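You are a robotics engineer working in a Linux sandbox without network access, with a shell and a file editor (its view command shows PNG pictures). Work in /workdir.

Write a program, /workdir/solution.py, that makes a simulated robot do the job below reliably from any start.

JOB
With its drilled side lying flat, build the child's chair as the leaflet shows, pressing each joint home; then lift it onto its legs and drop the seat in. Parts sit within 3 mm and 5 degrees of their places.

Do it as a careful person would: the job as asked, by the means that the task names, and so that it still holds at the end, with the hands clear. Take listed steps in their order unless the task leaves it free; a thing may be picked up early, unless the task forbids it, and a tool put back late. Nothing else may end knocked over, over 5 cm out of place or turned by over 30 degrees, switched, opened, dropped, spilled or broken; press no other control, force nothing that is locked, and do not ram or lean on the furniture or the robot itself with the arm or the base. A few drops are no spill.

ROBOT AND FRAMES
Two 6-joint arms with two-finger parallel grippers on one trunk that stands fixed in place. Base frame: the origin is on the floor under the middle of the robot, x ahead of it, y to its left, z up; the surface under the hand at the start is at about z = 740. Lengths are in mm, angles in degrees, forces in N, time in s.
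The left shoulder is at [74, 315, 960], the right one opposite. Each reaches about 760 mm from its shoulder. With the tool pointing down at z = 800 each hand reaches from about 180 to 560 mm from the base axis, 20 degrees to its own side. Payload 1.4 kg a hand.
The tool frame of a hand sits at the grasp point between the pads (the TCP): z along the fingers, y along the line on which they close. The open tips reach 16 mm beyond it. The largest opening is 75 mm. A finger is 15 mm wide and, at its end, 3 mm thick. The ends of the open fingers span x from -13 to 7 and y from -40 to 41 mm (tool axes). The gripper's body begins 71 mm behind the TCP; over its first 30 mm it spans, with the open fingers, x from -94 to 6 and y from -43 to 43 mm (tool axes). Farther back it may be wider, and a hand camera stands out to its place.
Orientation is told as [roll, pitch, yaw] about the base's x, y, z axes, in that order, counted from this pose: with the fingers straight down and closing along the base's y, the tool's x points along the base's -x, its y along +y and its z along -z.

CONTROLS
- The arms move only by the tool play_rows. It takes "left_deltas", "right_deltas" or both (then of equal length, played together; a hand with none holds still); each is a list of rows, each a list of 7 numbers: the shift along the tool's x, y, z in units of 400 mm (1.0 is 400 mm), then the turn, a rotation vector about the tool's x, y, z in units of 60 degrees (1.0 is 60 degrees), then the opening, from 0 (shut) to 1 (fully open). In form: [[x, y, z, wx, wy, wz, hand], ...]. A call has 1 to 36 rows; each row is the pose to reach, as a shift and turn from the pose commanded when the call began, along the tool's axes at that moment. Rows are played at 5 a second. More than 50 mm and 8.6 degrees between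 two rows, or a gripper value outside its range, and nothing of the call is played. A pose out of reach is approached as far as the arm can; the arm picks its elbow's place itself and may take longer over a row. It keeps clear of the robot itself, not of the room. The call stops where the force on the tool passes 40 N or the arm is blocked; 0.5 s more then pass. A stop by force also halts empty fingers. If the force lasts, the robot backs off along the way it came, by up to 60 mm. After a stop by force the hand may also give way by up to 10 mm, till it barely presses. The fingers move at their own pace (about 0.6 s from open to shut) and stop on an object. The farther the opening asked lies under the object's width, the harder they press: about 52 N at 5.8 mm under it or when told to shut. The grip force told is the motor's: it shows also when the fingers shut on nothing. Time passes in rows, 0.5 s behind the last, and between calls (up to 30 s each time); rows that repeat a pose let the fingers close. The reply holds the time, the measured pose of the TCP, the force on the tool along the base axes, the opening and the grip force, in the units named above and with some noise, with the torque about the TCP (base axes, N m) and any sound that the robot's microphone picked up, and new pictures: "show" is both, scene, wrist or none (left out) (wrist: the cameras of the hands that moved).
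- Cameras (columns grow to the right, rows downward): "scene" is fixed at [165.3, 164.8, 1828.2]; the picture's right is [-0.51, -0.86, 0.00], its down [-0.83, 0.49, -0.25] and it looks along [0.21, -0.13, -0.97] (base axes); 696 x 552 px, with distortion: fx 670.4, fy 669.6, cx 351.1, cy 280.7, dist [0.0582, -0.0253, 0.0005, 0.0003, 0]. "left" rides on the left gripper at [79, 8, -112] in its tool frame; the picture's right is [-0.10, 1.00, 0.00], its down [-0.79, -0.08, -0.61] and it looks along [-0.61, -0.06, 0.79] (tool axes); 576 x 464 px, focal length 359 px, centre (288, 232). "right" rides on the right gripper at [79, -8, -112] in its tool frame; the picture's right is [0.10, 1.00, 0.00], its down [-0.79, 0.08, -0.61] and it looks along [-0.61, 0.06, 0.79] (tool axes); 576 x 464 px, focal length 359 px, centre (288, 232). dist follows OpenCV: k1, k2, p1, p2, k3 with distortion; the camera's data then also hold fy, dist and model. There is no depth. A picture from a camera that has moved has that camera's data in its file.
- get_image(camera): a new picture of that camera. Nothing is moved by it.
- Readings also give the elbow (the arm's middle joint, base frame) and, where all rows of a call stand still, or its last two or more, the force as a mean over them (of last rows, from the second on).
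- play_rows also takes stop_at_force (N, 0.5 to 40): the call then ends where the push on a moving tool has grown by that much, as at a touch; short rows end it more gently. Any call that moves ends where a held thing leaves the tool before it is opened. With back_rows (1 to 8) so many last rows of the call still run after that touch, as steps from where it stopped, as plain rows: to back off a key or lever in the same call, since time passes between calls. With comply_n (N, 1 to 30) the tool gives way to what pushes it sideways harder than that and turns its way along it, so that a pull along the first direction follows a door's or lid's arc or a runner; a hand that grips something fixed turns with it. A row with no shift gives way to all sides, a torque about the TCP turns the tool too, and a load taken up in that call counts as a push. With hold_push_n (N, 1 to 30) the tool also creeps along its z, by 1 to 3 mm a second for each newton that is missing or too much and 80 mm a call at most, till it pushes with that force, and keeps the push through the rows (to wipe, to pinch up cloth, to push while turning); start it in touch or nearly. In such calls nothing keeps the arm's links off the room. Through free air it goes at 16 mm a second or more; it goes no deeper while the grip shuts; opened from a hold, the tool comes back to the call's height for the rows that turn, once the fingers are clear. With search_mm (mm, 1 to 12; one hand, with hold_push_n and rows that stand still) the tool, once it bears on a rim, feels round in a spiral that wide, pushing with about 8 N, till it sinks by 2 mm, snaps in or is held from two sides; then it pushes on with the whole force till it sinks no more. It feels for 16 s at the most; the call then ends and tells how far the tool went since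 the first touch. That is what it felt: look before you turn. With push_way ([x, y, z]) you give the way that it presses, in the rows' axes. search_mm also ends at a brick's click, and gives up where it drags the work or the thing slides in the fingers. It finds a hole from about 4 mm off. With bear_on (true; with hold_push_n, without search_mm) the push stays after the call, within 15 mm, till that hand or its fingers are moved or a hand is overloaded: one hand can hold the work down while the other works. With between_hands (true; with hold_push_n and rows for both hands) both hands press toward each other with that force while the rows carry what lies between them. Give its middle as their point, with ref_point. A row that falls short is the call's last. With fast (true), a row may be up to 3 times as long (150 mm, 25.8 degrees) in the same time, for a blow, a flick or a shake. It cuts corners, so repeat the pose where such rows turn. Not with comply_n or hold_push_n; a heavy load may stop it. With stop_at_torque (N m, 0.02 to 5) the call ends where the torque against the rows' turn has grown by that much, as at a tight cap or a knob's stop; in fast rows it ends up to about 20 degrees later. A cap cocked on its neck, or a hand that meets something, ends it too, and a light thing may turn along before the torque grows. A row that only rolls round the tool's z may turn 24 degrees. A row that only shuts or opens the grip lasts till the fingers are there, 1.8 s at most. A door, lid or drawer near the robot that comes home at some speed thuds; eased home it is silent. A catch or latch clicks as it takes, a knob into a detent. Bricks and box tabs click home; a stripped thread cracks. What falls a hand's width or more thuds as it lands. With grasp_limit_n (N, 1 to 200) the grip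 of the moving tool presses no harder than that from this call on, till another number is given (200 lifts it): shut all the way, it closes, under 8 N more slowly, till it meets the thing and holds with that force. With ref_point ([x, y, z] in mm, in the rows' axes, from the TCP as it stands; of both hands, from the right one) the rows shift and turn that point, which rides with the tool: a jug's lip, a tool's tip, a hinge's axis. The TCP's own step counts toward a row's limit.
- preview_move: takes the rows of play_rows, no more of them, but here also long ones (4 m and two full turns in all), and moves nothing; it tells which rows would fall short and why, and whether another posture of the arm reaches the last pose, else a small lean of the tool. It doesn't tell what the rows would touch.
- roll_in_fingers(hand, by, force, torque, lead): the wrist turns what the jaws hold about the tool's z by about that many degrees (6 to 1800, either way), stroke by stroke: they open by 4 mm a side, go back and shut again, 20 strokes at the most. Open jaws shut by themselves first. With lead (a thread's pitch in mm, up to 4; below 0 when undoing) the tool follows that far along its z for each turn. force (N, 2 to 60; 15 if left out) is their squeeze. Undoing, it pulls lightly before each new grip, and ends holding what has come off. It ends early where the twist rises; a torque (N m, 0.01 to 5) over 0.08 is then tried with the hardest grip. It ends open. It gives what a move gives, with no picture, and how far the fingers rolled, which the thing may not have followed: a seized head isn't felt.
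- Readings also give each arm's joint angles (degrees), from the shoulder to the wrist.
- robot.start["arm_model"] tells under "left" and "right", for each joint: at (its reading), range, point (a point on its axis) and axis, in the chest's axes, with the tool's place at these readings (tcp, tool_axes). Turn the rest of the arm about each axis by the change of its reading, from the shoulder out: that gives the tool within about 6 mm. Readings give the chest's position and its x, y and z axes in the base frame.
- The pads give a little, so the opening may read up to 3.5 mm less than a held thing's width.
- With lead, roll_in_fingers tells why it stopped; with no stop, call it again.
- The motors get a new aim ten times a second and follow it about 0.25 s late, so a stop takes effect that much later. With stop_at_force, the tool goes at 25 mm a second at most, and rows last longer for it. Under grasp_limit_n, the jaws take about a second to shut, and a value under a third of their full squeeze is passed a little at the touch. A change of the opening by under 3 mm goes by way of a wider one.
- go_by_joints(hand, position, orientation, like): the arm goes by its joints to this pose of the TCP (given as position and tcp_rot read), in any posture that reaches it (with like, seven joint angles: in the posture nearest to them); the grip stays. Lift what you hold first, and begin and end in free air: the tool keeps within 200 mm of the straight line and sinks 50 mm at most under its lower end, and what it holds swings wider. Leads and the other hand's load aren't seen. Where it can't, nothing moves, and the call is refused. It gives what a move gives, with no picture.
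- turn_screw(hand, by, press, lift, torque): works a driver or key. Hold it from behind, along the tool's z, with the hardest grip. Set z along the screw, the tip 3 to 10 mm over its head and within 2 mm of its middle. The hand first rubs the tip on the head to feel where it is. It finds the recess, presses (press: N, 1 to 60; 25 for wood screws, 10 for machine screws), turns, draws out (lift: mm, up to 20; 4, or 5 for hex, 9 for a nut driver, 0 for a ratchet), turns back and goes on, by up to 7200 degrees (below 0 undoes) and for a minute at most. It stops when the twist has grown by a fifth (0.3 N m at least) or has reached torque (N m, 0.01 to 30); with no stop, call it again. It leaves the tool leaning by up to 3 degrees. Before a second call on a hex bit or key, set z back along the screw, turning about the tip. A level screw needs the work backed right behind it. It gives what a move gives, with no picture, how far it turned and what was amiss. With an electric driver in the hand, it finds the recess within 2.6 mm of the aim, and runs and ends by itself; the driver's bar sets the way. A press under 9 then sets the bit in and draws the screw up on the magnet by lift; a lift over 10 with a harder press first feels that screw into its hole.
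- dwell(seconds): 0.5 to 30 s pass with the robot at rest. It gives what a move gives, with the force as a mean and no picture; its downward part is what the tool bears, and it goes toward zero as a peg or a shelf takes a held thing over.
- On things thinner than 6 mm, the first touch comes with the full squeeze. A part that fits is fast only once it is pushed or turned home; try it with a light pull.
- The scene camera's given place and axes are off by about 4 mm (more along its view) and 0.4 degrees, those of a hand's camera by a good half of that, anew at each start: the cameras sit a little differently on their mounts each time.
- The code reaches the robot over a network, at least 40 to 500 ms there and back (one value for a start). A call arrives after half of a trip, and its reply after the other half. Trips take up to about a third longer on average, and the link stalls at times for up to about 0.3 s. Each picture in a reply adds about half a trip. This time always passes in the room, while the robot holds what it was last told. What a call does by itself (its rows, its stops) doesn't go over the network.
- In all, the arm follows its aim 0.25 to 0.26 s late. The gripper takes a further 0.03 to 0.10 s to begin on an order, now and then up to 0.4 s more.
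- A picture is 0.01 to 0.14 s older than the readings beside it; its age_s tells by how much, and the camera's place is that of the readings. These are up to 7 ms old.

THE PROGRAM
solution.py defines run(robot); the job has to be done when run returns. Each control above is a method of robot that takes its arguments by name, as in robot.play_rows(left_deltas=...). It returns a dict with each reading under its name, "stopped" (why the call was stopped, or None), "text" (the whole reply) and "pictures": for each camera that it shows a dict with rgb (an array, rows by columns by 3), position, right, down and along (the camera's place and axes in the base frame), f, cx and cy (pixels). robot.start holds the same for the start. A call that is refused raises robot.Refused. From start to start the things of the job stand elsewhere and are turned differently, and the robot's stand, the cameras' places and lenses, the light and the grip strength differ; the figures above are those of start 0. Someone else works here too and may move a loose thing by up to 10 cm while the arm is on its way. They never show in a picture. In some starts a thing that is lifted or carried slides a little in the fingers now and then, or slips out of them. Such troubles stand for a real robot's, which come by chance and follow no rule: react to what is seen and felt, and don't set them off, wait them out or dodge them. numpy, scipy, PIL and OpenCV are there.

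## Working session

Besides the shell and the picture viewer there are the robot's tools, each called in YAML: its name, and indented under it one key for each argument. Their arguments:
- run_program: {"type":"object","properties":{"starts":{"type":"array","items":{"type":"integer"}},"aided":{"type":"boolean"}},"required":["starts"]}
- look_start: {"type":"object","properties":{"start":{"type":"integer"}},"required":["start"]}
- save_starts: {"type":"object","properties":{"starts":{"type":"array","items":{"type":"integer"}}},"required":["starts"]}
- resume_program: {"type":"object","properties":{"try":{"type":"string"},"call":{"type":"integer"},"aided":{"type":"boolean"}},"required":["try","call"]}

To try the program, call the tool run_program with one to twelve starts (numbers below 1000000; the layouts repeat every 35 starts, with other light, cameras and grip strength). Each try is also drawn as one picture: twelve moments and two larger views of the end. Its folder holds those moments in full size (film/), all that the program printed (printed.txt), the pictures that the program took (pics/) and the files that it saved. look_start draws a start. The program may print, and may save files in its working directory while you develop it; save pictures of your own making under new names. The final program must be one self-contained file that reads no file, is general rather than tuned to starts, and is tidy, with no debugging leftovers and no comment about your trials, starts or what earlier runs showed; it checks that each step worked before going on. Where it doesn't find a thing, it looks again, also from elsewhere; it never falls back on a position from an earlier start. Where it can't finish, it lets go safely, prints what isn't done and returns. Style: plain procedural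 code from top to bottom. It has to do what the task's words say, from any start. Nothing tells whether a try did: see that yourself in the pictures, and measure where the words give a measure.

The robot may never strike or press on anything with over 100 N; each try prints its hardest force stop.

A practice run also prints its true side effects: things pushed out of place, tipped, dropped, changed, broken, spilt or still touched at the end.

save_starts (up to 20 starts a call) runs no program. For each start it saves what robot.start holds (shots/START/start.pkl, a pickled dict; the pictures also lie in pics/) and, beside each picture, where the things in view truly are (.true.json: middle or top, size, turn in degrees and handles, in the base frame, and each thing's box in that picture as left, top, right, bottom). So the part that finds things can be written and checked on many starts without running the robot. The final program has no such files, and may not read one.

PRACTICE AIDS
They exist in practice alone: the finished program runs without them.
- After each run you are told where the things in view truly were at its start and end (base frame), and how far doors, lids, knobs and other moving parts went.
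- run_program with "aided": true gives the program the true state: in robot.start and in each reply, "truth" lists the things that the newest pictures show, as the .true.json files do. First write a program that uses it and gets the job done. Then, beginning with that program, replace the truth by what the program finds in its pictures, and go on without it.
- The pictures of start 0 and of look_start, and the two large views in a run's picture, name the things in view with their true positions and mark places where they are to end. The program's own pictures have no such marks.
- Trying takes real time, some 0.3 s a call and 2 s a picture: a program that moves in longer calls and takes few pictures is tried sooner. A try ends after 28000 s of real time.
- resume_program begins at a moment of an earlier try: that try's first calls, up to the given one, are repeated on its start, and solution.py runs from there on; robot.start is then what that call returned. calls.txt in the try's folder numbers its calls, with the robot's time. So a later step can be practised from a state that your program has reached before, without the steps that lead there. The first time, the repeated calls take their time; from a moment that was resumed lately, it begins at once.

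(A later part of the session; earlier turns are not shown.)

```bash
cd /workdir && cat src/e_motion.py src/f_look.py
```

```text
# ---------------------------------------------------------------- keeping clear

REST = {hand: np.array([60 * s, -25, 85, 70, 0, 0]) * DEG for hand, s in SIDE.items()}
LEVERS = np.array([550, 550, 450, 300, 250, 170])


def placed(shapes):
    """Solids with their poses and bounding boxes, ready for collision tests."""
    pairs = [(T, s) for T, solids in shapes for s in solids]
    corners = [apply(T, s["corners"]) for T, s in pairs]
    return pairs, np.array([c.min(0) for c in corners]).reshape(-1, 3), np.array([c.max(0) for c in corners]).reshape(-1, 3)


def gap_between(these, those, enough):
    """The least distance between two sets of placed solids, if it is under enough."""
    least = enough
    boxes = np.maximum(these[1][:, None] - those[2], those[1] - these[2][:, None]).max(2)
    for i, j in np.argwhere(boxes < enough):
        if boxes[i, j] < least and least > 0:
            (A, a), (B, b) = these[0][i], those[0][j]
            for M, points, planes in ((inv(B) @ A, a["points"], b["planes"]), (inv(A) @ B, b["points"], a["planes"])):
                planes = planes @ M
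                least = min(least, (planes[:, :3] @ points.T + planes[:, 3:]).max(0).min())
    return least


def obstacles(hand, ignore="", parked=False):
    """All that an arm has to keep clear of, with the other arm as it stands or as it is parked."""
    shapes = [(where(n), THINGS[n]["solids"]) for n in bodies() if not rides_on(n, ignore) and not rides_on(n, hand)]
    other = PARTNER[hand]
    return placed(shapes + (arm_shapes(other, REST[other], 0) if parked else present_arm(other)))


def cargo(carrier):
    """What rides on a hand or a part, the part included, in the carrier's frame."""
    back = inv(where(carrier))
    return [(back @ where(n), THINGS[n]["solids"]) for n in bodies() if rides_on(n, carrier)]


def clearance(hand, q, around, enough, load=(), opening=None):
    """How far the arm at these readings, with its load, stays from the obstacles and the table.
    The fingers and the load may come nearer than the rest, so they count as farther off."""
    if leeway(q) < 0 or np.linalg.norm(forward(hand, q)[:3, 3] - shoulder(hand)) < 180:
        return -1.0
    shapes = arm_shapes(hand, true_joints(hand, q), ARMS[hand]["gap"] if opening is None else opening)
    carried = [(shapes[0][0] @ T, solids) for T, solids in load]
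    least = gap_between(placed(carried), placed(shapes[1:4]), enough) if carried else enough
    for mine, grace in ((placed(shapes[:4]), 0), (placed(shapes[4:] + carried), 7)):
        least = grace + gap_between(mine, around, min(least - grace, mine[1][:, 2].min() - TABLE))
        if least <= grace:
            return -1.0
    return least


def sag(hand, q, point, weight):
    """How far the soft joints give under a weight at a point of the tool's frame."""
    frames = chain(hand, q)
    return torques(frames, apply(frames[6], point), -UP * weight) / STIFFNESS


def overload(hand, q, point, weight):
    """Over 1 where a weight holds the tool so far below its aim that no call may end there."""
    if weight < 4:
        return 0
    return (apart(forward(hand, q), forward(hand, q - sag(hand, q, point, weight))) / MOST_LAG).max()


def wrench(hand, q, point, weight):
    """The torque, in N mm, with which a weight tries to turn between the pads."""
    return abs(np.cross(point, forward(hand, q)[2, :3])[1]) * weight if weight > 2 else 0


def sweep(a, b):
    """About how far the hand moves between two sets of joint angles."""
    return np.linalg.norm((b - a) * LEVERS, axis=-1)


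def joint_line(a, b, step):
    return np.linspace(a, b, int(sweep(a, b) / step) + 2)


def connect(start, goal, free, hints, rounds):
    """Grows random trees of free joint angles from both ends till they meet. Gives the way, or None."""
    trees = [[[start]], [[goal]]]

    def grow(tree, target):
        way = tree[np.argmin(sweep(np.array([way[-1] for way in tree]), target))]
        for q in joint_line(way[-1], target, 20)[1:]:
            if not free(q):
                return way, False
            way = way + [q]
            tree.append(way)
        return way, True

    for k in range(rounds):
        mine, other = trees[k % 2], trees[1 - k % 2]
        target = mine[RANDOM.integers(len(mine))][-1] + RANDOM.normal(size=6) * RANDOM.choice((25, 80, 200)) / LEVERS
        size = len(mine)
        way, _ = grow(mine, np.clip(hints[k] if k < len(hints) else target, LOW + DEG, HIGH - DEG))
        if len(mine) > size:
            back, met = grow(other, way[-1])
            if met:
                return (way + back[-2::-1])[::1 - 2 * (k % 2)]
    return None


def find_way(hand, start, goal, around, load, burden, opening):
    """Joint angles to pass through, so that an arm and its load get to the goal without touching; or None."""
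    ends = [(q, clearance(hand, q, around, 30, load, opening)) for q in (start, goal)]
    if ends[1][1] < 0:
        return None
    most_wrench = max(100, wrench(hand, start, *burden), wrench(hand, goal, *burden)) + 50

    def free(q):
        need = min([margin] + [room - 2 + margin / 200 * sweep(q, end) for end, room in ends])
        return (wrench(hand, q, *burden) < most_wrench and overload(hand, q, *burden) < 1.4
                and (need <= 0 or clearance(hand, q, around, max(need, 8), load, opening) >= need))

    hints = [inverse(hand, shift(0, 0, height) @ forward(hand, q)) for height in (50, 120, 220) for q in (start, goal)]
    for margin, rounds in ((28, 250), (20, 500), (14, 1500)):
        way = connect(start, goal, free, [goal, start] + hints + [REST[hand]] * 2, rounds)
        if way:
            corners = [0]
            while corners[-1] < len(way) - 1:
                i = corners[-1]
                leaps = np.unique(np.geomspace(1, len(way) - 1 - i, 9).round().astype(int))[::-1]
                corners.append(next(i + n for n in leaps if n == 1 or all(map(free, RANDOM.permutation(joint_line(way[i], way[i + n], 20))))))
            return [way[i] for i in corners[1:]]
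    return None


def route(hand, goal):
    arm = ARMS[hand]
    way = find_way(hand, np.clip(arm["q"], LOW, HIGH), goal, obstacles(hand), cargo(hand), arm["burden"], max(arm["gap"], arm["opening"]))
    if way is None:
        raise Mishap(f"the {hand} arm finds no free way")
    return way


# ---------------------------------------------------------------- moving

TREMOR = np.array([0.35, 0.75, -0.8, 0.55, -0.5, 0.55]) * DEG
HEARD = []


def rows_along(hand, way, pace):
    """Joint aims along a way, at most pace mm apart at the tool, setting off and arriving gently."""
    fine = np.vstack([joint_line(a, b, 20) for a, b in zip(way, way[1:])])
    poses = [forward(hand, q) for q in fine]
    steps = [max(d, a / DEG * 5.8) for d, a in map(apart, poses, poses[1:])]
    gone = np.r_[0, np.cumsum(steps)]
    n = int(gone[-1] / pace + min(2.5, gone[-1] / 8)) + 1
    speed = np.minimum(np.minimum(np.arange(n), np.arange(n)[::-1]) + 0.6, 2.5)
    return np.array([np.interp(np.cumsum(speed) / speed.sum() * gone[-1], gone, joint) for joint in fine.T]).T


def play(robot, aims, show="none", **options):
    """Plays joint aims for one hand or both. Gives the last reply; its "short" tells whether it ended early."""
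    longest = max(len(rows) for rows in aims.values())
    for first in range(0, longest, 36):
        deltas = {}
        for hand, rows in aims.items():
            arm = ARMS[hand]
            part = [rows[min(k, len(rows) - 1)] for k in range(first, min(first + 36, longest))]
            back = inv(forward(hand, arm["aim"]))
            deltas[hand + "_deltas"] = [(untwist(back @ forward(hand, q)) / spread(400, 60)).tolist() + [arm["opening"] / 75]
                                        for q in part]
            arm["aim"] = part[-1]
        reply = robot.play_rows(show=show if first + 36 >= longest else "none", **deltas, **options)
        take_readings(reply)
        HEARD.extend(["snap"] * reply["text"].count("snap"))
        reply["short"] = bool(reply["stopped"]) or "out of reach" in reply["text"]
        if reply["short"]:
            for hand in aims:
                ARMS[hand].update(aim=ARMS[hand]["q"] - sag(hand, ARMS[hand]["q"], *ARMS[hand]["burden"]), adrift=True)
            break
    return reply


def aim_at(hand, q):
    """The aim at which the joints come to rest at these readings, under the hand's burden."""
    return np.clip(q + ARMS[hand]["bias"] - sag(hand, q, *ARMS[hand]["burden"]), LOW + np.array([1, 1, -6, 1, 1, 1]) * DEG, HIGH - DEG)


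def has_lost(hand):
    arm = ARMS[hand]
    return arm["holds"] and arm["gap"] < arm["width"] - 3


def feel_hold(hand):
    if has_lost(hand):
        raise Mishap(f"{ARMS[hand]['holds']} has slipped out of the fingers")


def reset_aim(robot, hand):
    """Rows count from the commanded pose, which a stop leaves uncertain; this commands it outright."""
    arm = ARMS[hand]
    T = forward(hand, arm["aim"])
    angles = Rotation.from_matrix(T[:3, :3] @ rot(1, -np.pi)).as_euler("xyz", degrees=True)
    with contextlib.suppress(robot.Refused):
        reply = robot.go_by_joints(hand=hand, position=T[:3, 3].tolist(), orientation=angles.tolist())
        take_readings(reply)
        arm["adrift"] = bool(reply["stopped"])


def in_calls(hand, rows):
    """Cuts aims into calls that end where the load does not overtax the arm, hurrying through where it does."""
    burden = ARMS[hand]["burden"]
    easy = np.array([k + 1 for k, q in enumerate(rows) if overload(hand, q + sag(hand, q, *burden), *burden) < 0.95] + [len(rows)])
    first = 0
    while first < len(rows):
        last = max(easy[easy > first][0], max(easy[easy <= first + 36], default=0))
        places = np.linspace(first - 1, last - 1, min(last - first, 36) + 1)[1:]
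        yield np.array([np.interp(places, np.arange(len(rows)), joint) for joint in np.transpose(rows)]).T
        first = last


def travel(robot, hand, goal, show="none"):
    for _ in range(3):
        if ARMS[hand]["adrift"]:
            reset_aim(robot, hand)
        way, rows = [ARMS[hand]["q"]] + route(hand, goal), [ARMS[hand]["aim"]]
        pace = 38 / (1 + ARMS[hand]["burden"][1] / 5) if ARMS[hand]["holds"] else 44
        for a, b in zip(way, way[1:]):
            rows.extend(rows_along(hand, rows[-1:] + [aim_at(hand, q) for q in joint_line(a, b, 80)[1:]], pace))
        calls = list(in_calls(hand, rows[1:] + rows[-1:] * (show != "none")))
        for call in calls:
            reply = play(robot, {hand: call}, show if call is calls[-1] else "none")
            if reply["short"]:
                break
        else:
            return reply
        feel_hold(hand)
    raise Mishap(f"the {hand} arm is held up on its way")


def park(robot, hand):
    if np.abs(ARMS[hand]["q"] - REST[hand]).max() > 5 * DEG:
        travel(robot, hand, REST[hand])


def straight(hand, T, pace):
    """Aims that take the tool straight to a pose, by about pace mm a row."""
    A = forward(hand, ARMS[hand]["aim"])
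    v = untwist(inv(A) @ forward(hand, aim_at(hand, joints_for(hand, T))))
    n = int((np.linalg.norm(v[:3]) + 200 * np.linalg.norm(v[3:])) / pace) + 2
    return [inverse(hand, A @ twist(v * k / n)) for k in range(1, n + 1)]


def trembling(rows):
    """Adds a dying tremor, which works the joints loose from their friction."""
    sizes = [1.3] * len(rows) + [1.2, 1.1, 1.0, 0.8, 0]
    rows = rows + rows[-1:] * 5
    return [q + TREMOR * size * (-1) ** (len(rows) - k) for k, (q, size) in enumerate(zip(rows, sizes))]


def glide(robot, hand, T, show="none", pace=14):
    rows = straight(hand, T, pace)
    return play(robot, {hand: rows + rows[-1:] * (show != "none")}, show)


def ease(robot, hand, T, show="none", learn=0.0, pace=7):
    """Goes straight and exactly to a pose. In free air it may learn from how far off the joints end."""
    goal, learn = joints_for(hand, T), learn * min(1, 0.35 + ARMS[hand]["burden"][1] / 3)
    reply = play(robot, {hand: trembling(straight(hand, T, pace))}, show)
    if not reply["short"]:
        ARMS[hand]["bias"] = np.clip(ARMS[hand]["bias"] + learn * (goal - ARMS[hand]["q"]), -5 * DEG, 5 * DEG)
    note('ease', hand, where(hand)[:3, 3] - T[:3, 3], (ARMS[hand]['q'] - goal) / DEG, 'bias', ARMS[hand]['bias'] / DEG, 'F', ARMS[hand]['force'])  #DEV
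    return reply


def stir(robot, hand, T, point, radius):
    """Bears down lightly through a point of the load and feels round a pose in a widening spiral."""
    give = sag(hand, ARMS[hand]["q"], apply(inv(where(hand)), point), 1.8)
    poses = [shift(*rot(2, 0.8 * k)[:, 0] * radius * min(k / 22, (27 - k) / 5)) @ T for k in range(28)]
    play(robot, {hand: trembling(straight(hand, T, 7) + [aim_at(hand, joints_for(hand, P)) + give for P in poses])})


def set_jaws(robot, hand, opening):
    ARMS[hand]["opening"] = min(opening, 75)
    return play(robot, {hand: [ARMS[hand]["aim"]] * 2})


def press(robot, hand, point, force):
    """Presses straight down through a point that the hand or its load already touches, and lets up again."""
    arm = ARMS[hand]
    rest, give = arm["aim"], sag(hand, arm["q"], apply(inv(where(hand)), point), force)
    rows = list(rows_along(hand, [rest, rest + give / max(1, np.abs(give / MOST_GIVE).max())], 25))
    play(robot, {hand: rows + rows[-1:] * 5})
    felt = arm["force"][2]
    note('press', force, arm['force'], where(hand)[:3, 3])  #DEV
    play(robot, {hand: rows_along(hand, [arm["aim"], rest], 30)})
    return felt


# ---------------------------------------------------------------- looking around

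JOB = {"setbacks": 0}
SURVEY = (((15, -8, 98, 78, 0, 0), (-30, -20, 112, 80, 0, 0)), ((-20, -15, 105, 80, 0, 0), (-3, -20, 112, 80, 0, 0)),
          ((-50, 0, 90, 75, 0, 0), (-20, 12, 80, 80, 0, 70)), ((-35, 12, 80, 80, 0, 70), (-25, 12, 80, 80, 0, -70)),
          ((-15, 12, 80, 80, 0, -70), (20, -15, 105, 80, 0, 0)), ((60, -25, 85, 70, 0, 0), (45, 5, 85, 75, 0, 0)),
          ((100, -25, 85, 70, 0, 0), (-100, -25, 85, 70, 0, 0)), ((0, -40, 100, 80, 0, 0), (0, -40, 100, 80, 0, 0)))


def picture(robot, camera):
    return make_view(camera, robot.get_image(camera=camera)["pictures"][camera])


def view_in(reply, camera):
    return make_view(camera, reply["pictures"][camera])


def viewpoint(hand, points, distance, way):
    """Joint readings from which a hand's camera sees the points unhindered, looking about along way."""
    target, around, load = np.mean(points, axis=0), obstacles(hand), cargo(hand)
    shapes = [(where(n), THINGS[n]["solids"]) for n in bodies()] + present_arm(PARTNER[hand])
    for count, stretch, margin in ((700, 1.45, 55), (1500, 1.6, 42), (3000, 1.7, 30)):
        options = []
        for _ in range(count):
            yaw, lean, roll = RANDOM.uniform((-70, -25, -110), (70, 80, 110)) * DEG
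            T, far = tool_pose((0, 0, 0), bearing(hand, target) + yaw, lean, roll), distance * RANDOM.uniform(0.95, stretch) ** 2
            sight = T[:3, :3] @ rot(0, RANDOM.uniform(-1, 1) * (55 - margin) * DEG) @ (-0.34, 0, 0.94)
            T[:3, 3] = target - far * sight - T[:3, :3] @ THINGS[hand + " camera"]["T"][:3, 3]
            q = inverse(hand, T)
            if leeway(q) > 6 * DEG:
                cost = np.linalg.norm(sight - way) + np.log(far) + 0.08 * np.abs(q - ARMS[hand]["q"]).sum()
                options.append((cost, T, target - far * sight))
        for _, T, eye in sorted(options, key=lambda option: option[0]):
            q = joints_for(hand, T)
            if clearance(hand, q, around, margin, load) >= margin and (cast(shapes, eye, points - eye)[0] > 0.93).mean() > 0.6:
                return q
    return None


def downward(yaw, dip):
    return np.array([np.cos(yaw) * np.cos(dip), np.sin(yaw) * np.cos(dip), -np.sin(dip)])


def look_at(robot, hand, points, distance, swerve=0.0, dip=55 * DEG):
    """Takes a hand's camera to where it sees the points. Gives the view, or None."""
    points = np.atleast_2d(points)
    q = viewpoint(hand, points, distance, downward(bearing(hand, points[0]) + swerve, dip))
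    return None if q is None else view_in(travel(robot, hand, q, "wrist"), hand)


def discover(views, name, solids, rests, turn, allowed):
    """Enters a thing where the views show it, unless it is known already."""
    if name not in bodies():
        put(name, np.eye(4), np.zeros(6), solids=solids)
        T = best_fit(views, name, rests, turn, allowed)
        if T is None:
            THINGS[name]["lost"] = True
        else:
            put(name, T, lying(6, 1.5))
    return name in bodies()


def convex(mask):
    image = np.zeros(mask.shape, np.uint8)
    cv2.fillConvexPoly(image, cv2.convexHull(cv2.findNonZero(mask.astype(np.uint8))), 1)
    return image > 0


def calibrate(replies):
    """Learns from the wrist pictures of earlier replies, beginning with those that show the most."""
    shots = []
    for reply, hand in itertools.product(replies, SIDE):
        take_readings(reply)
        view = view_in(reply, hand)
        if THINGS[hand + " camera"].get("sighted", 0) < 3:
            THINGS[hand + " camera"]["sighted"] = THINGS[hand + " camera"].get("sighted", 0) + sight_fingers(view)
        shots.append((outline(view, parts_known())["weight"].sum(), reply, view))
    for _, reply, view in sorted(shots, key=lambda shot: -shot[0]):
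        take_readings(reply)
        track(view)
    take_readings(replies[-1])
    return [view for _, _, view in shots]


def plug_marks(views, name):
    """How pale a frame is at its holes: plugs show on the side that has none."""
    pale = []
    for view in views:
        seen, pixels = in_picture(view, apply(inv(view["T"]) @ where(name), np.c_[HOLES, np.full(6, 9)][None]))
        pale.extend(sample(view["kinds"], pixels)[seen & (sample(view["hidden"].astype(np.uint8), pixels) == 0), PALE])
    return np.mean(pale)


def enter_dowels(views):
    """The tray is nearly square: its dowels tell which way it lies."""
    def wood(T):
        masks = [silhouette(view, [(T @ shift(x, y, 25), DOWEL) for x, y in SOCKETS]) & ~view["hidden"] for view in views]
        return sum((view["kinds"][..., 3] * mask).sum() for view, mask in zip(views, masks)) / sum(m.sum() for m in masks)

    note('tray', [wood(where("tray") @ S) for S in turns(4)[:2]])  #DEV
    put("tray", max((where("tray") @ S for S in turns(4)[:2]), key=wood), lying(3, 1))
    for k, (x, y) in enumerate(SOCKETS):
        put(f"dowel {k}", shift(x, y, 25), spread(0.3, 0.5), "tray", DOWEL)


def enter_room(mat):
    """Notes the table's near edge and fences off all beyond the parts that is not bare mat."""
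    parts = grown(footprint([(where(n), THINGS[n]["solids"]) for n in parts_known()]), 22)
    free = ~grown(~grown(mat | parts, 8), 8)
    JOB["table"], JOB["edge"] = convex(mat), GRID[np.argmax(mat.sum(1) > 40), 0, 0]
    first = np.searchsorted(GRID[:, 0, 0], JOB["edge"] + 150)
    ends = GRID[first + np.argmin(np.vstack([free[first:-1], np.zeros(free.shape[1], bool)]), axis=0), 0, 0]
    strips = [(ends[k:k + 10].min(), GRID[0, k, 1]) for k in range(0, len(ends), 10) if ends[k:k + 10].min() > JOB["edge"] + 160]
    runs = [np.array(list(run)).T for _, run in itertools.groupby(strips, lambda strip: (strip[0] // 30, strip[1] // 140))]
    fence = [box((x.min(), 900), (y[0], y[-1] + 20), (TABLE, 1000)) for x, y in runs]
    used, foreign = GRID[0, parts.any(0), 1], GRID[0, ~free[first - 40:first + 80].all(0), 1]
    fence += [box((JOB["edge"], 900), y, (TABLE, TABLE + 70))
              for y in ((-900, max(foreign[foreign < used[0]], default=-760)), (min(foreign[foreign > used[-1]], default=660), 900))]
    put("room", np.eye(4), np.zeros(6), solids=fence)
    note('edge', JOB['edge'], [tuple(s['corners'][0, :2].astype(int).tolist()) for s in fence], fence[-2]['corners'][-1, 1])  #DEV


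def digest(start, replies):
    """Finds all parts, and the errors of the arms, from the pictures of the survey."""
    scenes = []
    for reply in [start] + replies:
        take_readings(reply)
        scenes.append(view_in(reply, "scene"))
    views = [merged(scenes)]
    for _ in range(2):
        table = convex(mat_map(views))
        for name, solids, height in (("seat", SEAT, 69), ("lower", FRAME, 9), ("upper", FRAME, 9)):
            discover(views, name, solids, [S @ shift(0, 0, TABLE + height) for S in turns(8)], np.pi / 4, table)
        if not parts_known():
            raise Mishap("no part of the chair is in sight")
        track(views[0])
        views[1:] = calibrate(replies)
        if len(parts_known()) == 3:
            break
    table = convex(mat_map(views))
    discover([v for v in views if v["camera"] != "right"], "tray", TRAY, [shift(0, 0, TABLE)], np.pi / 2, table)
    for k in (4, 5, 0, 1, 2, 3):
        rest = pose(rot(1, np.pi / 2), (0, 0, TABLE + RAIL_WIDTHS[k] / 2))
        discover([v for v in views if v["camera"] != "left"], f"rail {k}", RAILS[RAIL_WIDTHS[k]], [rest], np.pi, table)
    return views


def survey(robot):
    """Looks at the table from several sides, and from further ones if something is missing."""
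    begin_belief(robot.start)
    for offset in (0, 12, -12):
        replies = []
        for joints in SURVEY:
            rows = {hand: list(rows_along(hand, [ARMS[hand]["aim"], (q + offset * np.eye(6)[0]) * DEG], 44))
                    for hand, q in zip(SIDE, joints)}
            replies.append(play(robot, {hand: aims + aims[-1:] for hand, aims in rows.items()}, "both"))
        DEV['survey'] = replies; _pk.dump((robot.start, replies), open('survey.pkl', 'wb'))  #DEV
        views = digest(robot.start, replies)
        missing = [name for name, thing in THINGS.items() if thing["lost"]]
        if not missing:
            break
    else:
        raise Mishap("not found: " + ", ".join(missing))
    conclude(views)


def conclude(views):
    note('plugs', plug_marks(views, "lower"), plug_marks(views, "upper"))  #DEV
    if plug_marks(views, "lower") > plug_marks(views, "upper"):
        THINGS["lower"], THINGS["upper"] = THINGS["upper"], THINGS["lower"]
    for k in range(6):
        relabel(f"rail {k}", pose(rot(0, np.pi * (where(f"rail {k}")[0, 2] > 0))))
    enter_dowels([view for view in views if view["camera"] == "left"])
    enter_room(mat_map(views))
    put("seat stand", where("seat"), np.zeros(6), solids=SEAT_STAND)


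def sees(view, name):
    """Whether a view shows a thing, or at least a part fixed to it, about where it is expected."""
    shares = track(view)
    return shares.get(name, max((share for part, share in shares.items() if rides_on(part, name)), default=0)) >= 0.5


def look_from_above(robot, point, distance, swerve=0.0):
    """A view of a point from the nearer hand that can have one."""
    for hand in sorted(SIDE, key=lambda hand: np.linalg.norm(point - shoulder(hand))):
        park(robot, PARTNER[hand])
        view = look_at(robot, hand, point + 20 * UP, distance, swerve, 65 * DEG)
        if view:
            return view
    return picture(robot, "scene")


def ways_to_lie(name):
    """The poses in which a thing may rest, how far it may be turned from these, and its symmetries."""
    solids = THINGS[name]["solids"]
    if solids is DOWEL or name.startswith("rail"):
        rests = [pose(rot(1, np.pi / 2)) @ S for S in turns(4)[:2]] if name.startswith("rail") else [pose(rot(1, np.pi / 2)), np.eye(4)]
        return ([shift(0, 0, TABLE - apply(T, solids[0]["corners"])[:, 2].min()) @ T for T in rests], np.pi,
                [np.eye(4), pose(rot(0, np.pi))])
    if solids is TRAY:
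        return [shift(0, 0, TABLE)], np.pi / 2, turns(4)
    return [S @ shift(0, 0, TABLE + (69 if solids is SEAT else 9)) for S in turns(8)], np.pi / 4, turns(1)


def find_again(robot, name, scene):
    """Looks for a loose thing, first about where it was, then all over the table."""
    last, (rests, turn, symmetries) = where(name), ways_to_lie(name)
    views, allowed = [scene], grown(JOB["table"], 20)
    for radius, swerve in ((160, 0), (300, 0.8), (1500, -0.8)):
        views.append(look_from_above(robot, last[:3, 3], 300, swerve))
        track(views[-1])
        T = best_fit(views, name, rests, turn, allowed & (np.linalg.norm(GRID - last[:2, 3], axis=2) < radius))
        if T is not None:
            put(name, min((T @ S for S in symmetries), key=lambda T: apart(T, last)[1]), lying(4, 2))
            found = sees(look_from_above(robot, T[:3, 3], 230, -swerve), name)
            note('found again', name, found, last[:3, 3], where(name)[:3, 3], truth(name))  #DEV
            if found:
                return
            allowed &= np.linalg.norm(GRID - T[:2, 3], axis=2) > 15
            THINGS[name]["lost"] = True


def review(robot):
    """Looks over the table with the arms out of the way, and finds what is no longer where it was."""
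    for hand in SIDE:
        park(robot, hand)
    loose = [name for name in parts_known() if THINGS[name]["parent"] is None]
    for name in loose:
        loosen(name, lying(3, 1))
    scene = picture(robot, "scene")
    shares = track(scene)
    for name in loose:
        THINGS[name]["lost"] = THINGS[name]["suspect"] or shares.get(name, 1) < 0.5
    for name in sorted((name for name in THINGS if THINGS[name]["lost"]), key=lambda name: -THINGS[name]["solids"][0]["radius"]):
        find_again(robot, name, scene)
```

```bash
cd /workdir && cat src/d_vision.py src/d_zfind.py; cat dev/full.py dev/mk.sh dev/final.sh dev/e13.py dev/sum.sh
```

```text
# ---------------------------------------------------------------- seeing

FINGER_EDGES = np.array([[(7, 2.93, 9.2), (7, 6.51, -10.82)], [(7, 9.23, -18.48), (7, 21.17, -46.93)],
                         [(-44.2, 1.48, -30.29), (-26.27, 0.25, -10.71)]])
SEARCH_STAGES = (((1.3, 7), (0.5, 5)), ((0.6, 5), (0.25, 4), (0.1, 3)))


def above(x, limit, softness):
    return 0.5 + 0.5 * np.tanh((x - limit) / softness)


def sorted_pixels(camera, rgb):
    """Sorts the pixels by their colour relative to the green mat's."""
    logs = np.log(cv2.GaussianBlur(rgb, (0, 0), 0.9) + 6)
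    tones = np.dstack([logs.mean(2), logs[..., 0] - logs[..., 1], logs[..., 1] - logs[..., 2]])
    lens, few = LENSES[camera], tones[::3, ::3].reshape(-1, 3)
    if lens["mat"] is None:
        green = few[(few[:, 2] - few[:, 1] > 0.22) & (few[:, 2] > -0.02)]
    else:
        green = few[(np.abs(few - lens["mat"]) < (0.7, 0.05, 0.06)).all(1)]
    if len(green) > 1500 or lens["mat"] is None:
        lens["mat"] = np.r_[np.percentile(green[:, 0], 60), np.median(green[:, 1:], axis=0)]
    light, red, yellow = np.moveaxis(tones - lens["mat"].astype(np.float32), 2, 0)
    mat = (1 - above(red, 0.085, 0.04)) * above(light, -1.05, 0.15)
    pale = above(red + yellow, 0.23, 0.06) * (1 - mat) * above(light, -0.95, 0.15)
    dark = (1 - mat) * (1 - pale) * above(-light, 0.5, 0.15)
    dull = np.maximum(dark, 0.55 * (1 - mat) * (1 - pale) * above(-light, -0.15, 0.15))
    wood = pale * above(red + yellow, 0.37, 0.04)
    return {"rgb": rgb, "kinds": np.dstack([1 - mat, dark, pale, wood, dull]), "green": mat * (np.abs(yellow) < 0.1)}


def make_view(camera, picture):
    view = {"camera": camera, "f": np.array([picture["f"], picture.get("fy", picture["f"])]),
            "dist": picture.get("dist", np.zeros(5)), "centre": np.array([picture["cx"], picture["cy"]]) - 0.5,
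            "T": where(camera + " camera"), **sorted_pixels(camera, picture["rgb"].astype(np.float32))}
    rows, columns = view["rgb"].shape[:2]
    pixels = np.dstack(np.meshgrid(np.arange(3.5, columns, 8), np.arange(3.5, rows, 8)))
    rays = np.dstack([(pixels - view["centre"]) / view["f"], np.ones(pixels.shape[:2])])
    rays[..., :2] += (pixels - project(view, rays)) / view["f"]
    robot = present_arm("left") + present_arm("right") + [(np.eye(4), TRUNK)]
    met = np.isfinite(cast(robot, view["T"][:3, 3], rays.reshape(-1, 3) @ view["T"][:3, :3].T)[0])
    view["hidden"] = cv2.resize(grown(met.reshape(rays.shape[:2]), 1).astype(np.uint8), (columns, rows)) > 0
    return view


def project(view, points):
    x, y = points[..., 0] / points[..., 2], points[..., 1] / points[..., 2]
    k1, k2, p1, p2, k3 = view["dist"]
    r = x * x + y * y
    s = 1 + r * (k1 + r * (k2 + r * k3)) + BELIEF["mean"][LENSES[view["camera"]]["at"]][0]
    return view["centre"] + view["f"] * np.stack([x * s + 2 * p1 * x * y + p2 * (r + 2 * x * x),
                                                  y * s + p1 * (r + 2 * y * y) + 2 * p2 * x * y], -1)


def in_picture(view, points):
    ahead = (points[..., 2] > 30) & (np.abs(points[..., :2]).max(-1) < points[..., 2])
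    pixels = project(view, np.where(ahead[..., None], points, 1))
    return ahead & (pixels > 5).all(-1) & (pixels < np.array(view["rgb"].shape[1::-1]) - 6).all(-1), pixels


def sample(image, pixels):
    return cv2.remap(image, pixels.astype(np.float32), None, cv2.INTER_LINEAR, borderMode=cv2.BORDER_REPLICATE)


def cast(shapes, eye, rays):
    """For each ray: at what multiple of its length it first meets a solid, and that solid's colour."""
    depth, colour = np.full(len(rays), np.inf), np.full(len(rays), MAT)
    units = rays / np.linalg.norm(rays, axis=1)[:, None]
    for T, solids in shapes:
        local_eye = apply(inv(T), eye)
        for s in solids:
            to = apply(T, s["middle"]) - eye
            beside = to @ to - s["radius"] ** 2
            near = np.flatnonzero(units @ to > np.sqrt(beside)) if beside > 0 else np.arange(len(rays))
            rate = (s["planes"][:, :3] @ T[:3, :3].T) @ rays[near].T + 1e-12
            t = -(s["planes"][:, :3] @ local_eye + s["planes"][:, 3])[:, None] / rate
            enter, leave = np.where(rate < 0, t, -np.inf).max(0), np.where(rate > 0, t, np.inf).min(0)
            hit = (enter < leave) & (enter > 0) & (enter < depth[near])
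            depth[near[hit]], colour[near[hit]] = enter[hit], s["colour"]
    return depth, colour


def edge_points(name, eye, focal):
    """Rows of point, direction, colour and weight along the edges of a thing that face the eye."""
    rows = []
    for s in THINGS[name]["solids"]:
        if s["colour"] == OTHER:
            continue
        facing = (s["planes"][:, :3] @ eye + s["planes"][:, 3] > 0)[s["edges"][:, 2:]].sum(1)
        p, q = s["corners"][s["edges"][(facing == 1) | (facing == 2) & (len(s["planes"]) == 6), :2].T]
        length = np.linalg.norm(q - p, axis=1)
        pixels = length * focal / np.maximum(np.linalg.norm((p + q) / 2 - eye, axis=1), 120)
        counts = (pixels / np.clip(pixels / 12, 3, 7)).astype(int) + 1
        k = np.repeat(np.arange(len(p)), counts)
        t = (np.arange(len(k)) - (np.cumsum(counts) - counts)[k] + 0.5) / counts[k]
        t /= t + (1 - t) * np.clip(np.linalg.norm(q - eye, axis=1) / np.linalg.norm(p - eye, axis=1), 0.4, 2.5)[k]
        rows.append(np.c_[p[k] + t[:, None] * (q - p)[k], ((q - p) / length[:, None])[k], np.full(len(k), s["colour"]),
                          (np.minimum(pixels / 8, np.sqrt(pixels / 8)) / counts)[k]])
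    return np.vstack(rows)


def outline(view, names):
    """The points of these things at which the picture should show a change of colour."""
    camera = where(view["camera"] + " camera")
    rows = []
    for k, name in enumerate(names):
        M = inv(camera) @ where(name)
        E = edge_points(name, inv(M)[:3, 3], view["f"][0])
        rows.append(np.c_[apply(M, E[:, :3]), E[:, 3:6] @ M[:3, :3].T, E[:, 6:], np.full(len(E), k)])
    E = np.vstack(rows)
    E = E[in_picture(view, E[:, :3])[0]]
    X = E[:, :3]
    pixels = project(view, X)
    normals = (project(view, X + E[:, 3:6]) - pixels)[:, ::-1] * (1, -1)
    normals /= np.linalg.norm(normals, axis=1)[:, None] + 1e-9
    aside = np.pad(normals, ((0, 0), (0, 1))) * X[:, 2:] / view["f"][0]
    rays = np.vstack([X + k * aside for k in (0, -3, -0.2, 0.2, 3, -6, 6)]) @ camera[:3, :3].T
    shapes = [(where(n), THINGS[n]["solids"]) for n in bodies() if n != "room"] + present_arm("left") + present_arm("right")
    depth, colour = (a.reshape(7, -1) for a in cast(shapes, camera[:3, 3], rays))
    own = colour == E[:, 6]
    beyond = np.where(own[2], colour[3], colour[2])
    good = ((depth[0] > 1 - 0.5 / X[:, 2]) & (colour[1] == colour[2]) & (colour[3] == colour[4]) & (own[2] != own[3])
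            & (colour != OTHER).all(0) & ((E[:, 6] != CARD) | (beyond == MAT)))
    normals[own[3]] *= -1
    kind = np.where(E[:, 6] == DARK, 4, np.where(beyond == CARD, 3, 2))
    found = {"X": X, "pixels": pixels, "normals": normals, "kind": kind, "weight": E[:, 7], "owner": E[:, 8].astype(int)}
    return {key: value[good] for key, value in found.items()}


def pixel_rates(view, X, ways):
    """How far points move in the picture, along the given ways, with a small motion in the camera's frame."""
    g = np.c_[ways, -(ways * X[:, :2]).sum(1) / X[:, 2]] * view["f"][0] / X[:, 2:]
    return np.c_[g, np.cross(X, g)]


def find_edges(view, pixels, normals, kind, reach):
    """How far along each normal the colour kind ends, and whether such an end was found."""
    t = np.arange(-2 * reach - 8, 2 * reach + 9) / 2
    lines = pixels[:, None] + t[:, None] * normals[:, None]
    along, each = (normals[:, ::-1] * (1, -1))[:, None], np.arange(len(pixels))
    own = sample(view["kinds"], lines)[each, :, kind]
    rgb = np.mean([sample(view["rgb"], lines + k * along) for k in (-1.5, -0.5, 0.5, 1.5)], axis=0)
    fit = own[:, 3:-13] * (1 - own[:, 13:-3])
    slope = np.linalg.norm(rgb[:, 10:-6] - rgb[:, 6:-10], axis=2)
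    slope = np.minimum(slope / (slope * (fit > 0.3) + 1e-3).max(1)[:, None], 1)
    best = (np.minimum(fit, 0.5) * (0.5 + slope) * (1 - 0.3 * (t[8:-8] / reach) ** 2)).argmax(1)
    around = rgb[each[:, None], best[:, None] + np.arange(17)]
    change = around[:, 12:15].mean(1) - around[:, 2:5].mean(1)
    steep = np.einsum("ntc,nc->nt", around[:, 4:-2] - around[:, 2:-4], change)
    steep = np.maximum(steep - 0.3 * steep.max(1)[:, None], 0)
    return t[best + 8] + steep @ np.arange(-2.5, 3, 0.5) / (steep.sum(1) + 1e-9), fit[each, best] > 0.3


def rough_match(view, line, root, unsure, stages):
    """Tries random changes of the unknowns, root @ z, and gives the z whose outline fits best."""
    some = np.argsort(RANDOM.random(len(unsure)) / np.minimum(unsure, 5) ** 2)[:220]
    X, pixels, normals, kind, owner, weight = (line[key][some] for key in ("X", "pixels", "normals", "kind", "owner", "weight"))
    motion = root[:-3].reshape(-1, 6, root.shape[1])[owner]
    rates = np.stack([np.einsum("ni,nij->jn", pixel_rates(view, X, np.tile(way, (len(X), 1))), motion)
                      for way in np.eye(2)], -1)
    best, each = np.zeros((1, root.shape[1])), np.arange(len(X))
    for width, step in stages:
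        tries = np.repeat(best, 1500 // len(best), axis=0)
        tries = np.vstack([best, tries + width * RANDOM.normal(size=tries.shape) * RANDOM.uniform(0.2, 1.3, (len(tries), 1))])
        at = pixels + np.tensordot(tries, rates, 1)
        inside, outside = (sample(view["kinds"], at + s * step * normals)[:, each, kind] for s in (-1, 1))
        best = tries[np.argsort(-(inside * (1 - outside)) @ weight)[:12]]
    return best[0]


def match(view, names):
    """Fits the unknowns to a picture. Gives the new mean and covariance, for each thing in sight the
    share of its outline that was found, and the things that took a random search. The belief is left as it was."""
    prior, cov = BELIEF["mean"].copy(), BELIEF["cov"]
    camera, lens = view["camera"] + " camera", LENSES[view["camera"]]["at"]
    result, rough = (prior, cov, {}), []
    for round_ in range(9):
        line = outline(view, names)
        n = len(line["X"])
        if n < 6:
            break
        into, own = adjoint(inv(where(camera))), sensitivity(camera)
        G = np.vstack([into @ (sensitivity(name) - own) for name in names] + [np.eye(len(prior))[lens]])
        S = G @ cov @ G.T
        A = np.zeros((n, len(G)))
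        A[np.arange(n)[:, None], 6 * line["owner"][:, None] + np.arange(6)] = pixel_rates(view, line["X"], line["normals"])
        A[:, -3:] = np.c_[((line["pixels"] - view["centre"]) * line["normals"]).sum(1), line["kind"] == 4, line["kind"] < 4]
        unsure = np.sqrt(((A @ S) * A).sum(1))
        if round_ == 0:
            reach = int(np.clip(3 * np.sort(unsure)[-4] + 2, 4, 14))
            rough = [name for k, name in enumerate(names) if (unsure[line["owner"] == k] > 5).sum() > 3]
        if rough and round_ < 2:
            values, vectors = np.linalg.eigh(S)
            values, vectors = values[values > 1e-11], vectors[:, values > 1e-11]
            z = rough_match(view, line, vectors * np.sqrt(values), unsure, SEARCH_STAGES[round_])
            BELIEF["mean"] = BELIEF["mean"] + cov @ G.T @ (vectors / np.sqrt(values)) @ z
            continue
        offsets, found = find_edges(view, line["pixels"], line["normals"], line["kind"], reach)
        offsets -= A[:, -2:] @ BELIEF["mean"][lens][1:]
        misfit, total = offsets, offsets + A @ G @ (BELIEF["mean"] - prior)
        noise = np.hypot(0.45, 0.15 * view["f"][0] / line["X"][:, 2])
        for k in range(8):
            w = found * line["weight"] / noise ** 2 / (1 + (misfit / np.maximum(reach / 1.5 ** k, 1.5 * noise)) ** 2) ** 2
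            H = A.T @ (A * w[:, None])
            gain = np.linalg.inv(np.eye(len(S)) + H @ S)
            pull = gain @ (A.T @ (w * total))
            misfit = total - A @ S @ pull
        BELIEF["mean"] = prior + cov @ G.T @ pull
        hits = found & (np.abs(misfit) < 2.5 * noise)
        result = (BELIEF["mean"], cov - cov @ G.T @ gain @ H @ G @ cov,
                  {name: np.r_[hits[line["owner"] == k], 1, 1].mean() for k, name in enumerate(names) if (line["owner"] == k).sum() >= 6})
        moved = np.percentile(np.abs(offsets - misfit), 98)
        if reach <= 4 and moved < 2:
            break
        reach = int(np.clip(2 * moved, max(reach // 2, 3), reach))
    BELIEF["mean"] = prior
    return *result, rough


def best_match(view, names):
    """Tries again where a fit that hangs on chance leaves something unexplained."""
    fits = [match(view, names)]
    while len(fits) < 3 and any(fits[-1][2].get(name, 0) < 0.75 for name in fits[-1][3]):
        fits.append(match(view, names))
    return max(fits, key=lambda fit: sum(share - 0.5 for share in fit[2].values()))[:3]


def adopt(mean, cov):
    BELIEF.update(mean=mean, cov=(cov + cov.T) / 2)
    for thing in THINGS.values():
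        thing["T"] = thing["T"] @ twist(mean[thing["at"]])
        mean[thing["at"]] = 0


def track(view, names=None):
    """Learns from the things that the picture shows about where they are expected.
    Gives the share of each one's outline that was found."""
    names, shares = names or parts_known(), {}
    while names:
        mean, cov, seen = best_match(view, names)
        shares.update(seen)
        poor = [name for name in seen if seen[name] < 0.5]
        if all(THINGS[name]["solids"] is DOWEL and THINGS[name]["parent"] not in ARMS for name in poor) and len(poor) < len(seen):
            adopt(mean, cov)
            break
        names = [name for name in seen if name not in poor]
    view["T"] = where(view["camera"] + " camera")
    for name in shares:
        THINGS[name]["suspect"] |= shares[name] < 0.15 and THINGS[name]["parent"] is None
    trace_view(view, shares)  #DEV
    return shares


def sight_fingers(view):
    """Finds how a hand's camera sits on its mount from the outline of the fingers."""
    hand = view["camera"]
    prior, cov, at = BELIEF["mean"].copy(), BELIEF["cov"], THINGS[hand + " camera"]["at"]
    lines = np.array([(np.linspace(a, b, 12)[::s] + (0, ARMS[hand]["gap"] / 2, 0)) * (1, s, 1)
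                      for s in (-1, 1) for a, b in FINGER_EDGES])
    for reach in (18, 12, 8, 5, 3, 3):
        X = apply(inv(where(hand + " camera")) @ where(hand), lines)
        pixels = project(view, X)
        normals = np.repeat((pixels[:, -1] - pixels[:, 0])[:, ::-1] * (1, -1), 12, axis=0)
        normals /= np.linalg.norm(normals, axis=1)[:, None]
        offsets, found = find_edges(view, pixels.reshape(-1, 2), normals, np.zeros(len(normals), int), reach)
        A = -pixel_rates(view, X.reshape(-1, 3), normals)[found]
        noise = np.diag(0.6 * (1 + (offsets[found] * 4 / reach) ** 2))
        gain = cov[:, at] @ A.T @ np.linalg.inv(A @ cov[at, at] @ A.T + noise)
        BELIEF["mean"] = prior + gain @ (offsets[found] + A @ BELIEF["mean"][at])
    if (found & (np.abs(offsets) < 0.7)).sum() >= 30:
        adopt(BELIEF["mean"], cov - gain @ A @ cov[at])
        return True
    BELIEF["mean"] = prior
    return False


# ---------------------------------------------------------------- finding things

GRID = np.stack(np.meshgrid(np.arange(100, 860, 2.0), np.arange(-760, 660, 2.0), indexing="ij"), -1)


def silhouette(view, shapes):
    """Which pixels of a view the shapes cover."""
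    image = np.zeros(view["rgb"].shape[:2], np.uint8)
    back = inv(view["T"])
    for T, solids in shapes:
        for s in solids:
            X = apply(back @ T, s["corners"])
            if (np.abs(X[:, :2]).max(1) > 1.1 * X[:, 2]).any():
                X = apply(back @ T, s["points"])
                X = X[np.abs(X[:, :2]).max(1) < 1.1 * X[:, 2]]
            if len(X):
                cv2.fillConvexPoly(image, cv2.convexHull(np.round(project(view, X) * 16).astype(np.int32)), 1, shift=4)
    return image


def grown(mask, cells):
    return cv2.dilate(mask.astype(np.uint8), np.ones((2 * cells + 1,) * 2)) > 0


def evidence(view, name, colour):
    """For each pixel: above 0 if it has this colour and no other thing explains it, below 0 on bare mat."""
    others = [(where(n), [s for s in THINGS[n]["solids"] if s["colour"] != OTHER and min(s["colour"], PALE) == colour])
              for n in bodies() if not rides_on(n, name)]
    bare = cv2.erode(1 - view["kinds"][..., 0], np.ones((3, 3)))
    return -2 * bare + view["kinds"][..., colour] * ~grown(silhouette(view, others), 2)


def slice_at(view, layer, height):
    """A picture layer carried onto a level plane, and where the view sees that plane."""
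    seen, pixels = in_picture(view, apply(inv(view["T"]), np.dstack([GRID, np.full(GRID.shape[:2], height)])))
    return sample(layer, pixels), seen & (sample(view["hidden"].astype(np.uint8), pixels) == 0)


def footprint(shapes, size=GRID.shape[:2], origin=GRID[0, 0]):
    """The shapes from above, drawn on a grid of 2 mm."""
    image = np.zeros(size, np.uint8)
    for T, solids in shapes:
        for s in solids:
            cells = (apply(T, s["corners"])[:, 1::-1] - origin[::-1]) / 2
            cv2.fillConvexPoly(image, cv2.convexHull(np.round(cells * 16).astype(np.int32)), 1, shift=4)
    return image > 0


def likely_poses(views, parts, rest, turn, allowed):
    """Scores and poses at which a thing may lie that rests in the pose rest, turned by up to turn."""
    corners = apply(rest, np.vstack([s["corners"] for solids, _ in parts for s in solids]))
    maps = []
    for _, layers in parts:
        values, seen = zip(*(slice_at(view, layer, corners[:, 2].max() - 3) for view, layer in zip(views, layers)))
        maps.append(((np.array(values) * seen).sum(0) / np.maximum(np.sum(seen, axis=0), 1)).astype(np.float32))
    half = int(np.linalg.norm(corners[:, :2], axis=1).max() / 2) + 6
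    best, best_yaw = np.zeros(GRID.shape[:2], np.float32), np.zeros(GRID.shape[:2])
    for yaw in np.arange(0, turn, max(3 * DEG, 3 / half)):
        score = 0
        for (solids, _), values in zip(parts, maps):
            body = footprint([(pose(rot(2, yaw)) @ rest, solids)], (2 * half + 1,) * 2, np.full(2, -2.0 * half))
            rim = grown(body, 4) & ~body
            kernel = (body / body.sum() - 0.4 * rim / rim.sum()) / len(parts)
            score = score + cv2.filter2D(values, -1, kernel.astype(np.float32)) * allowed
        best_yaw[score > best] = yaw
        best = np.maximum(best, score)
    poses, least = [], max(0.3, 0.7 * best.max())
    while best.max() > least and len(poses) < 5:
        cell = np.unravel_index(best.argmax(), best.shape)
        poses.append((best[cell], pose(rot(2, best_yaw[cell]), (*GRID[cell], 0)) @ rest))
        best[np.linalg.norm(GRID - GRID[cell], axis=2) < 30] = 0
        best[footprint([(poses[-1][1], solids) for solids, _ in parts])] = 0
    return poses


def covered(views, parts, T):
    """The evidence that a thing covers in the views, and how many pixels that is."""
    total = np.zeros(2)
    for solids, layers in parts:
        for view, layer in zip(views, layers):
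            mask = silhouette(view, [(T, solids)]) & ~view["hidden"]
            total += np.array([cv2.mean(layer, mask)[0], 1]) * cv2.countNonZero(mask)
    return total


def best_fit(views, name, rests, turn, allowed, tilt=0):
    """The pose, out of those that the rests give, in which a thing explains the views best, or None."""
    solids = [s for s in THINGS[name]["solids"] if s["colour"] != OTHER][:1 if name == "tray" else 4]
    parts = [([s for s in solids if min(s["colour"], PALE) == colour], [evidence(view, name, colour) for view in views])
             for colour in {min(s["colour"], PALE) for s in solids}]
    size = max(s["radius"] for s in solids)
    fits = []
    for rest in rests:
        for promise, T in likely_poses(views, parts, rest, turn, allowed):
            score = covered(views, parts, T)
            for step in np.geomspace(10, 1, 250 if tilt else 120):
                v = RANDOM.normal(size=6) * (1, 1, tilt, tilt / size, tilt / size, 1 / size) * step * RANDOM.integers(0, 2, 6)
                other = pose(twist(v)[:3, :3] @ T[:3, :3], T[:3, 3] + v[:3])
                score, T = max((score, T), (covered(views, parts, other), other), key=lambda pair: pair[0][0])
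            note('    cand', name, T[:3, 3], heading(T) / DEG, promise, score[0], score[0] / (score[1] + 1))  #DEV
            if score[0] > (0.3, 0.6)[len(solids) > 1] * score[1] + 10:
                fits.append((promise * score[0] ** 2 / score[1], T))
    return max(fits, key=lambda fit: fit[0])[1] if fits else None


def merged(views):
    """One scene view out of several, with the arms left out where possible."""
    shown = np.array([~view["hidden"] for view in views], np.float32)[..., None] + 1e-4
    rgb = sum(view["rgb"] * weight for view, weight in zip(views, shown)) / shown.sum(0)
    return dict(views[0], hidden=shown.max(0)[..., 0] < 1, **sorted_pixels("scene", rgb))


def mat_map(views):
    """Where any of the views shows the bare mat."""
    mat = np.zeros(GRID.shape[:2], bool)
    for view in views:
        values, seen = slice_at(view, view["green"], TABLE)
        mat |= ~grown(~(seen & (values > 0.5)), 2)
    return grown(mat, 2)


main = run
#!/bin/bash
# usage: mk.sh experiment.py
cd /workdir; (echo 'import os; os.environ["OMP_NUM_THREADS"]=os.environ["OPENBLAS_NUM_THREADS"]="1"'; cat src/[a-y]_*.py dev/trace.py dev/$1; cat <<'F'

def run(robot):
    import traceback
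    t0=_time.time()
    try: main(Logged(robot))
    except Exception: note(traceback.format_exc()); print(traceback.format_exc()[-500:])
    finally:
        note('wall',_time.time()-t0,'cpu',_time.process_time()); checkpoint('end'); _pk.dump((robot.start,DEV['log']),open('log.pkl','wb'))
F
) > solution.py; python3 -m py_compile solution.py
#!/bin/bash
cd /workdir; cat src/[a-y]_*.py | grep -v '#DEV' > /tmp/final.py && python3 - <<'F'
import re
s=open('/tmp/final.py').read().rstrip()+'\n'
open('/workdir/solution.py','w').write(s)
F
python3 -m py_compile solution.py && ! grep -n -E "note\(|checkpoint|truth|DEV" solution.py; wc solution.py
def main(robot):
    import glob
    p=np.r_[robot.start['left_position'],robot.start['right_position']]; best=[]
    for R,n in RESUMES:
        r=_pk.load(open(f'/workdir/runs/{R}/log.pkl','rb'))[1][n-1][2]
        best.append((np.abs(p-np.array(list(r['left_position'])+list(r['right_position']))).max(),R,n))
    _,R,n=min(best); note('resuming',R,n,_)
    resume(robot,f'{R}/state{n:04d}.pkl')
    for s in [(stand_up,),(drop_seat_in,)]:
        note('STEP',s[0].__name__,s[1:])
        JOB['setbacks']=0
        s[0](robot)
        checkpoint(s[0].__name__)
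    for h in SIDE: park(robot,h)
    track(picture(robot,'scene'))
RESUMES=[('022_start0',472),('022_start7',504)]
#!/bin/bash
for d in /workdir/runs/$1_*; do echo "== $(basename $d)"; grep -E "STIR|SLID|SETBACK|ASTRAY|Trace|Error|>> stop|thud|found again|seat pushed|pressed|wall|REVIEW \['" $d/notes.txt | cut -c1-${2:-170}; done
```

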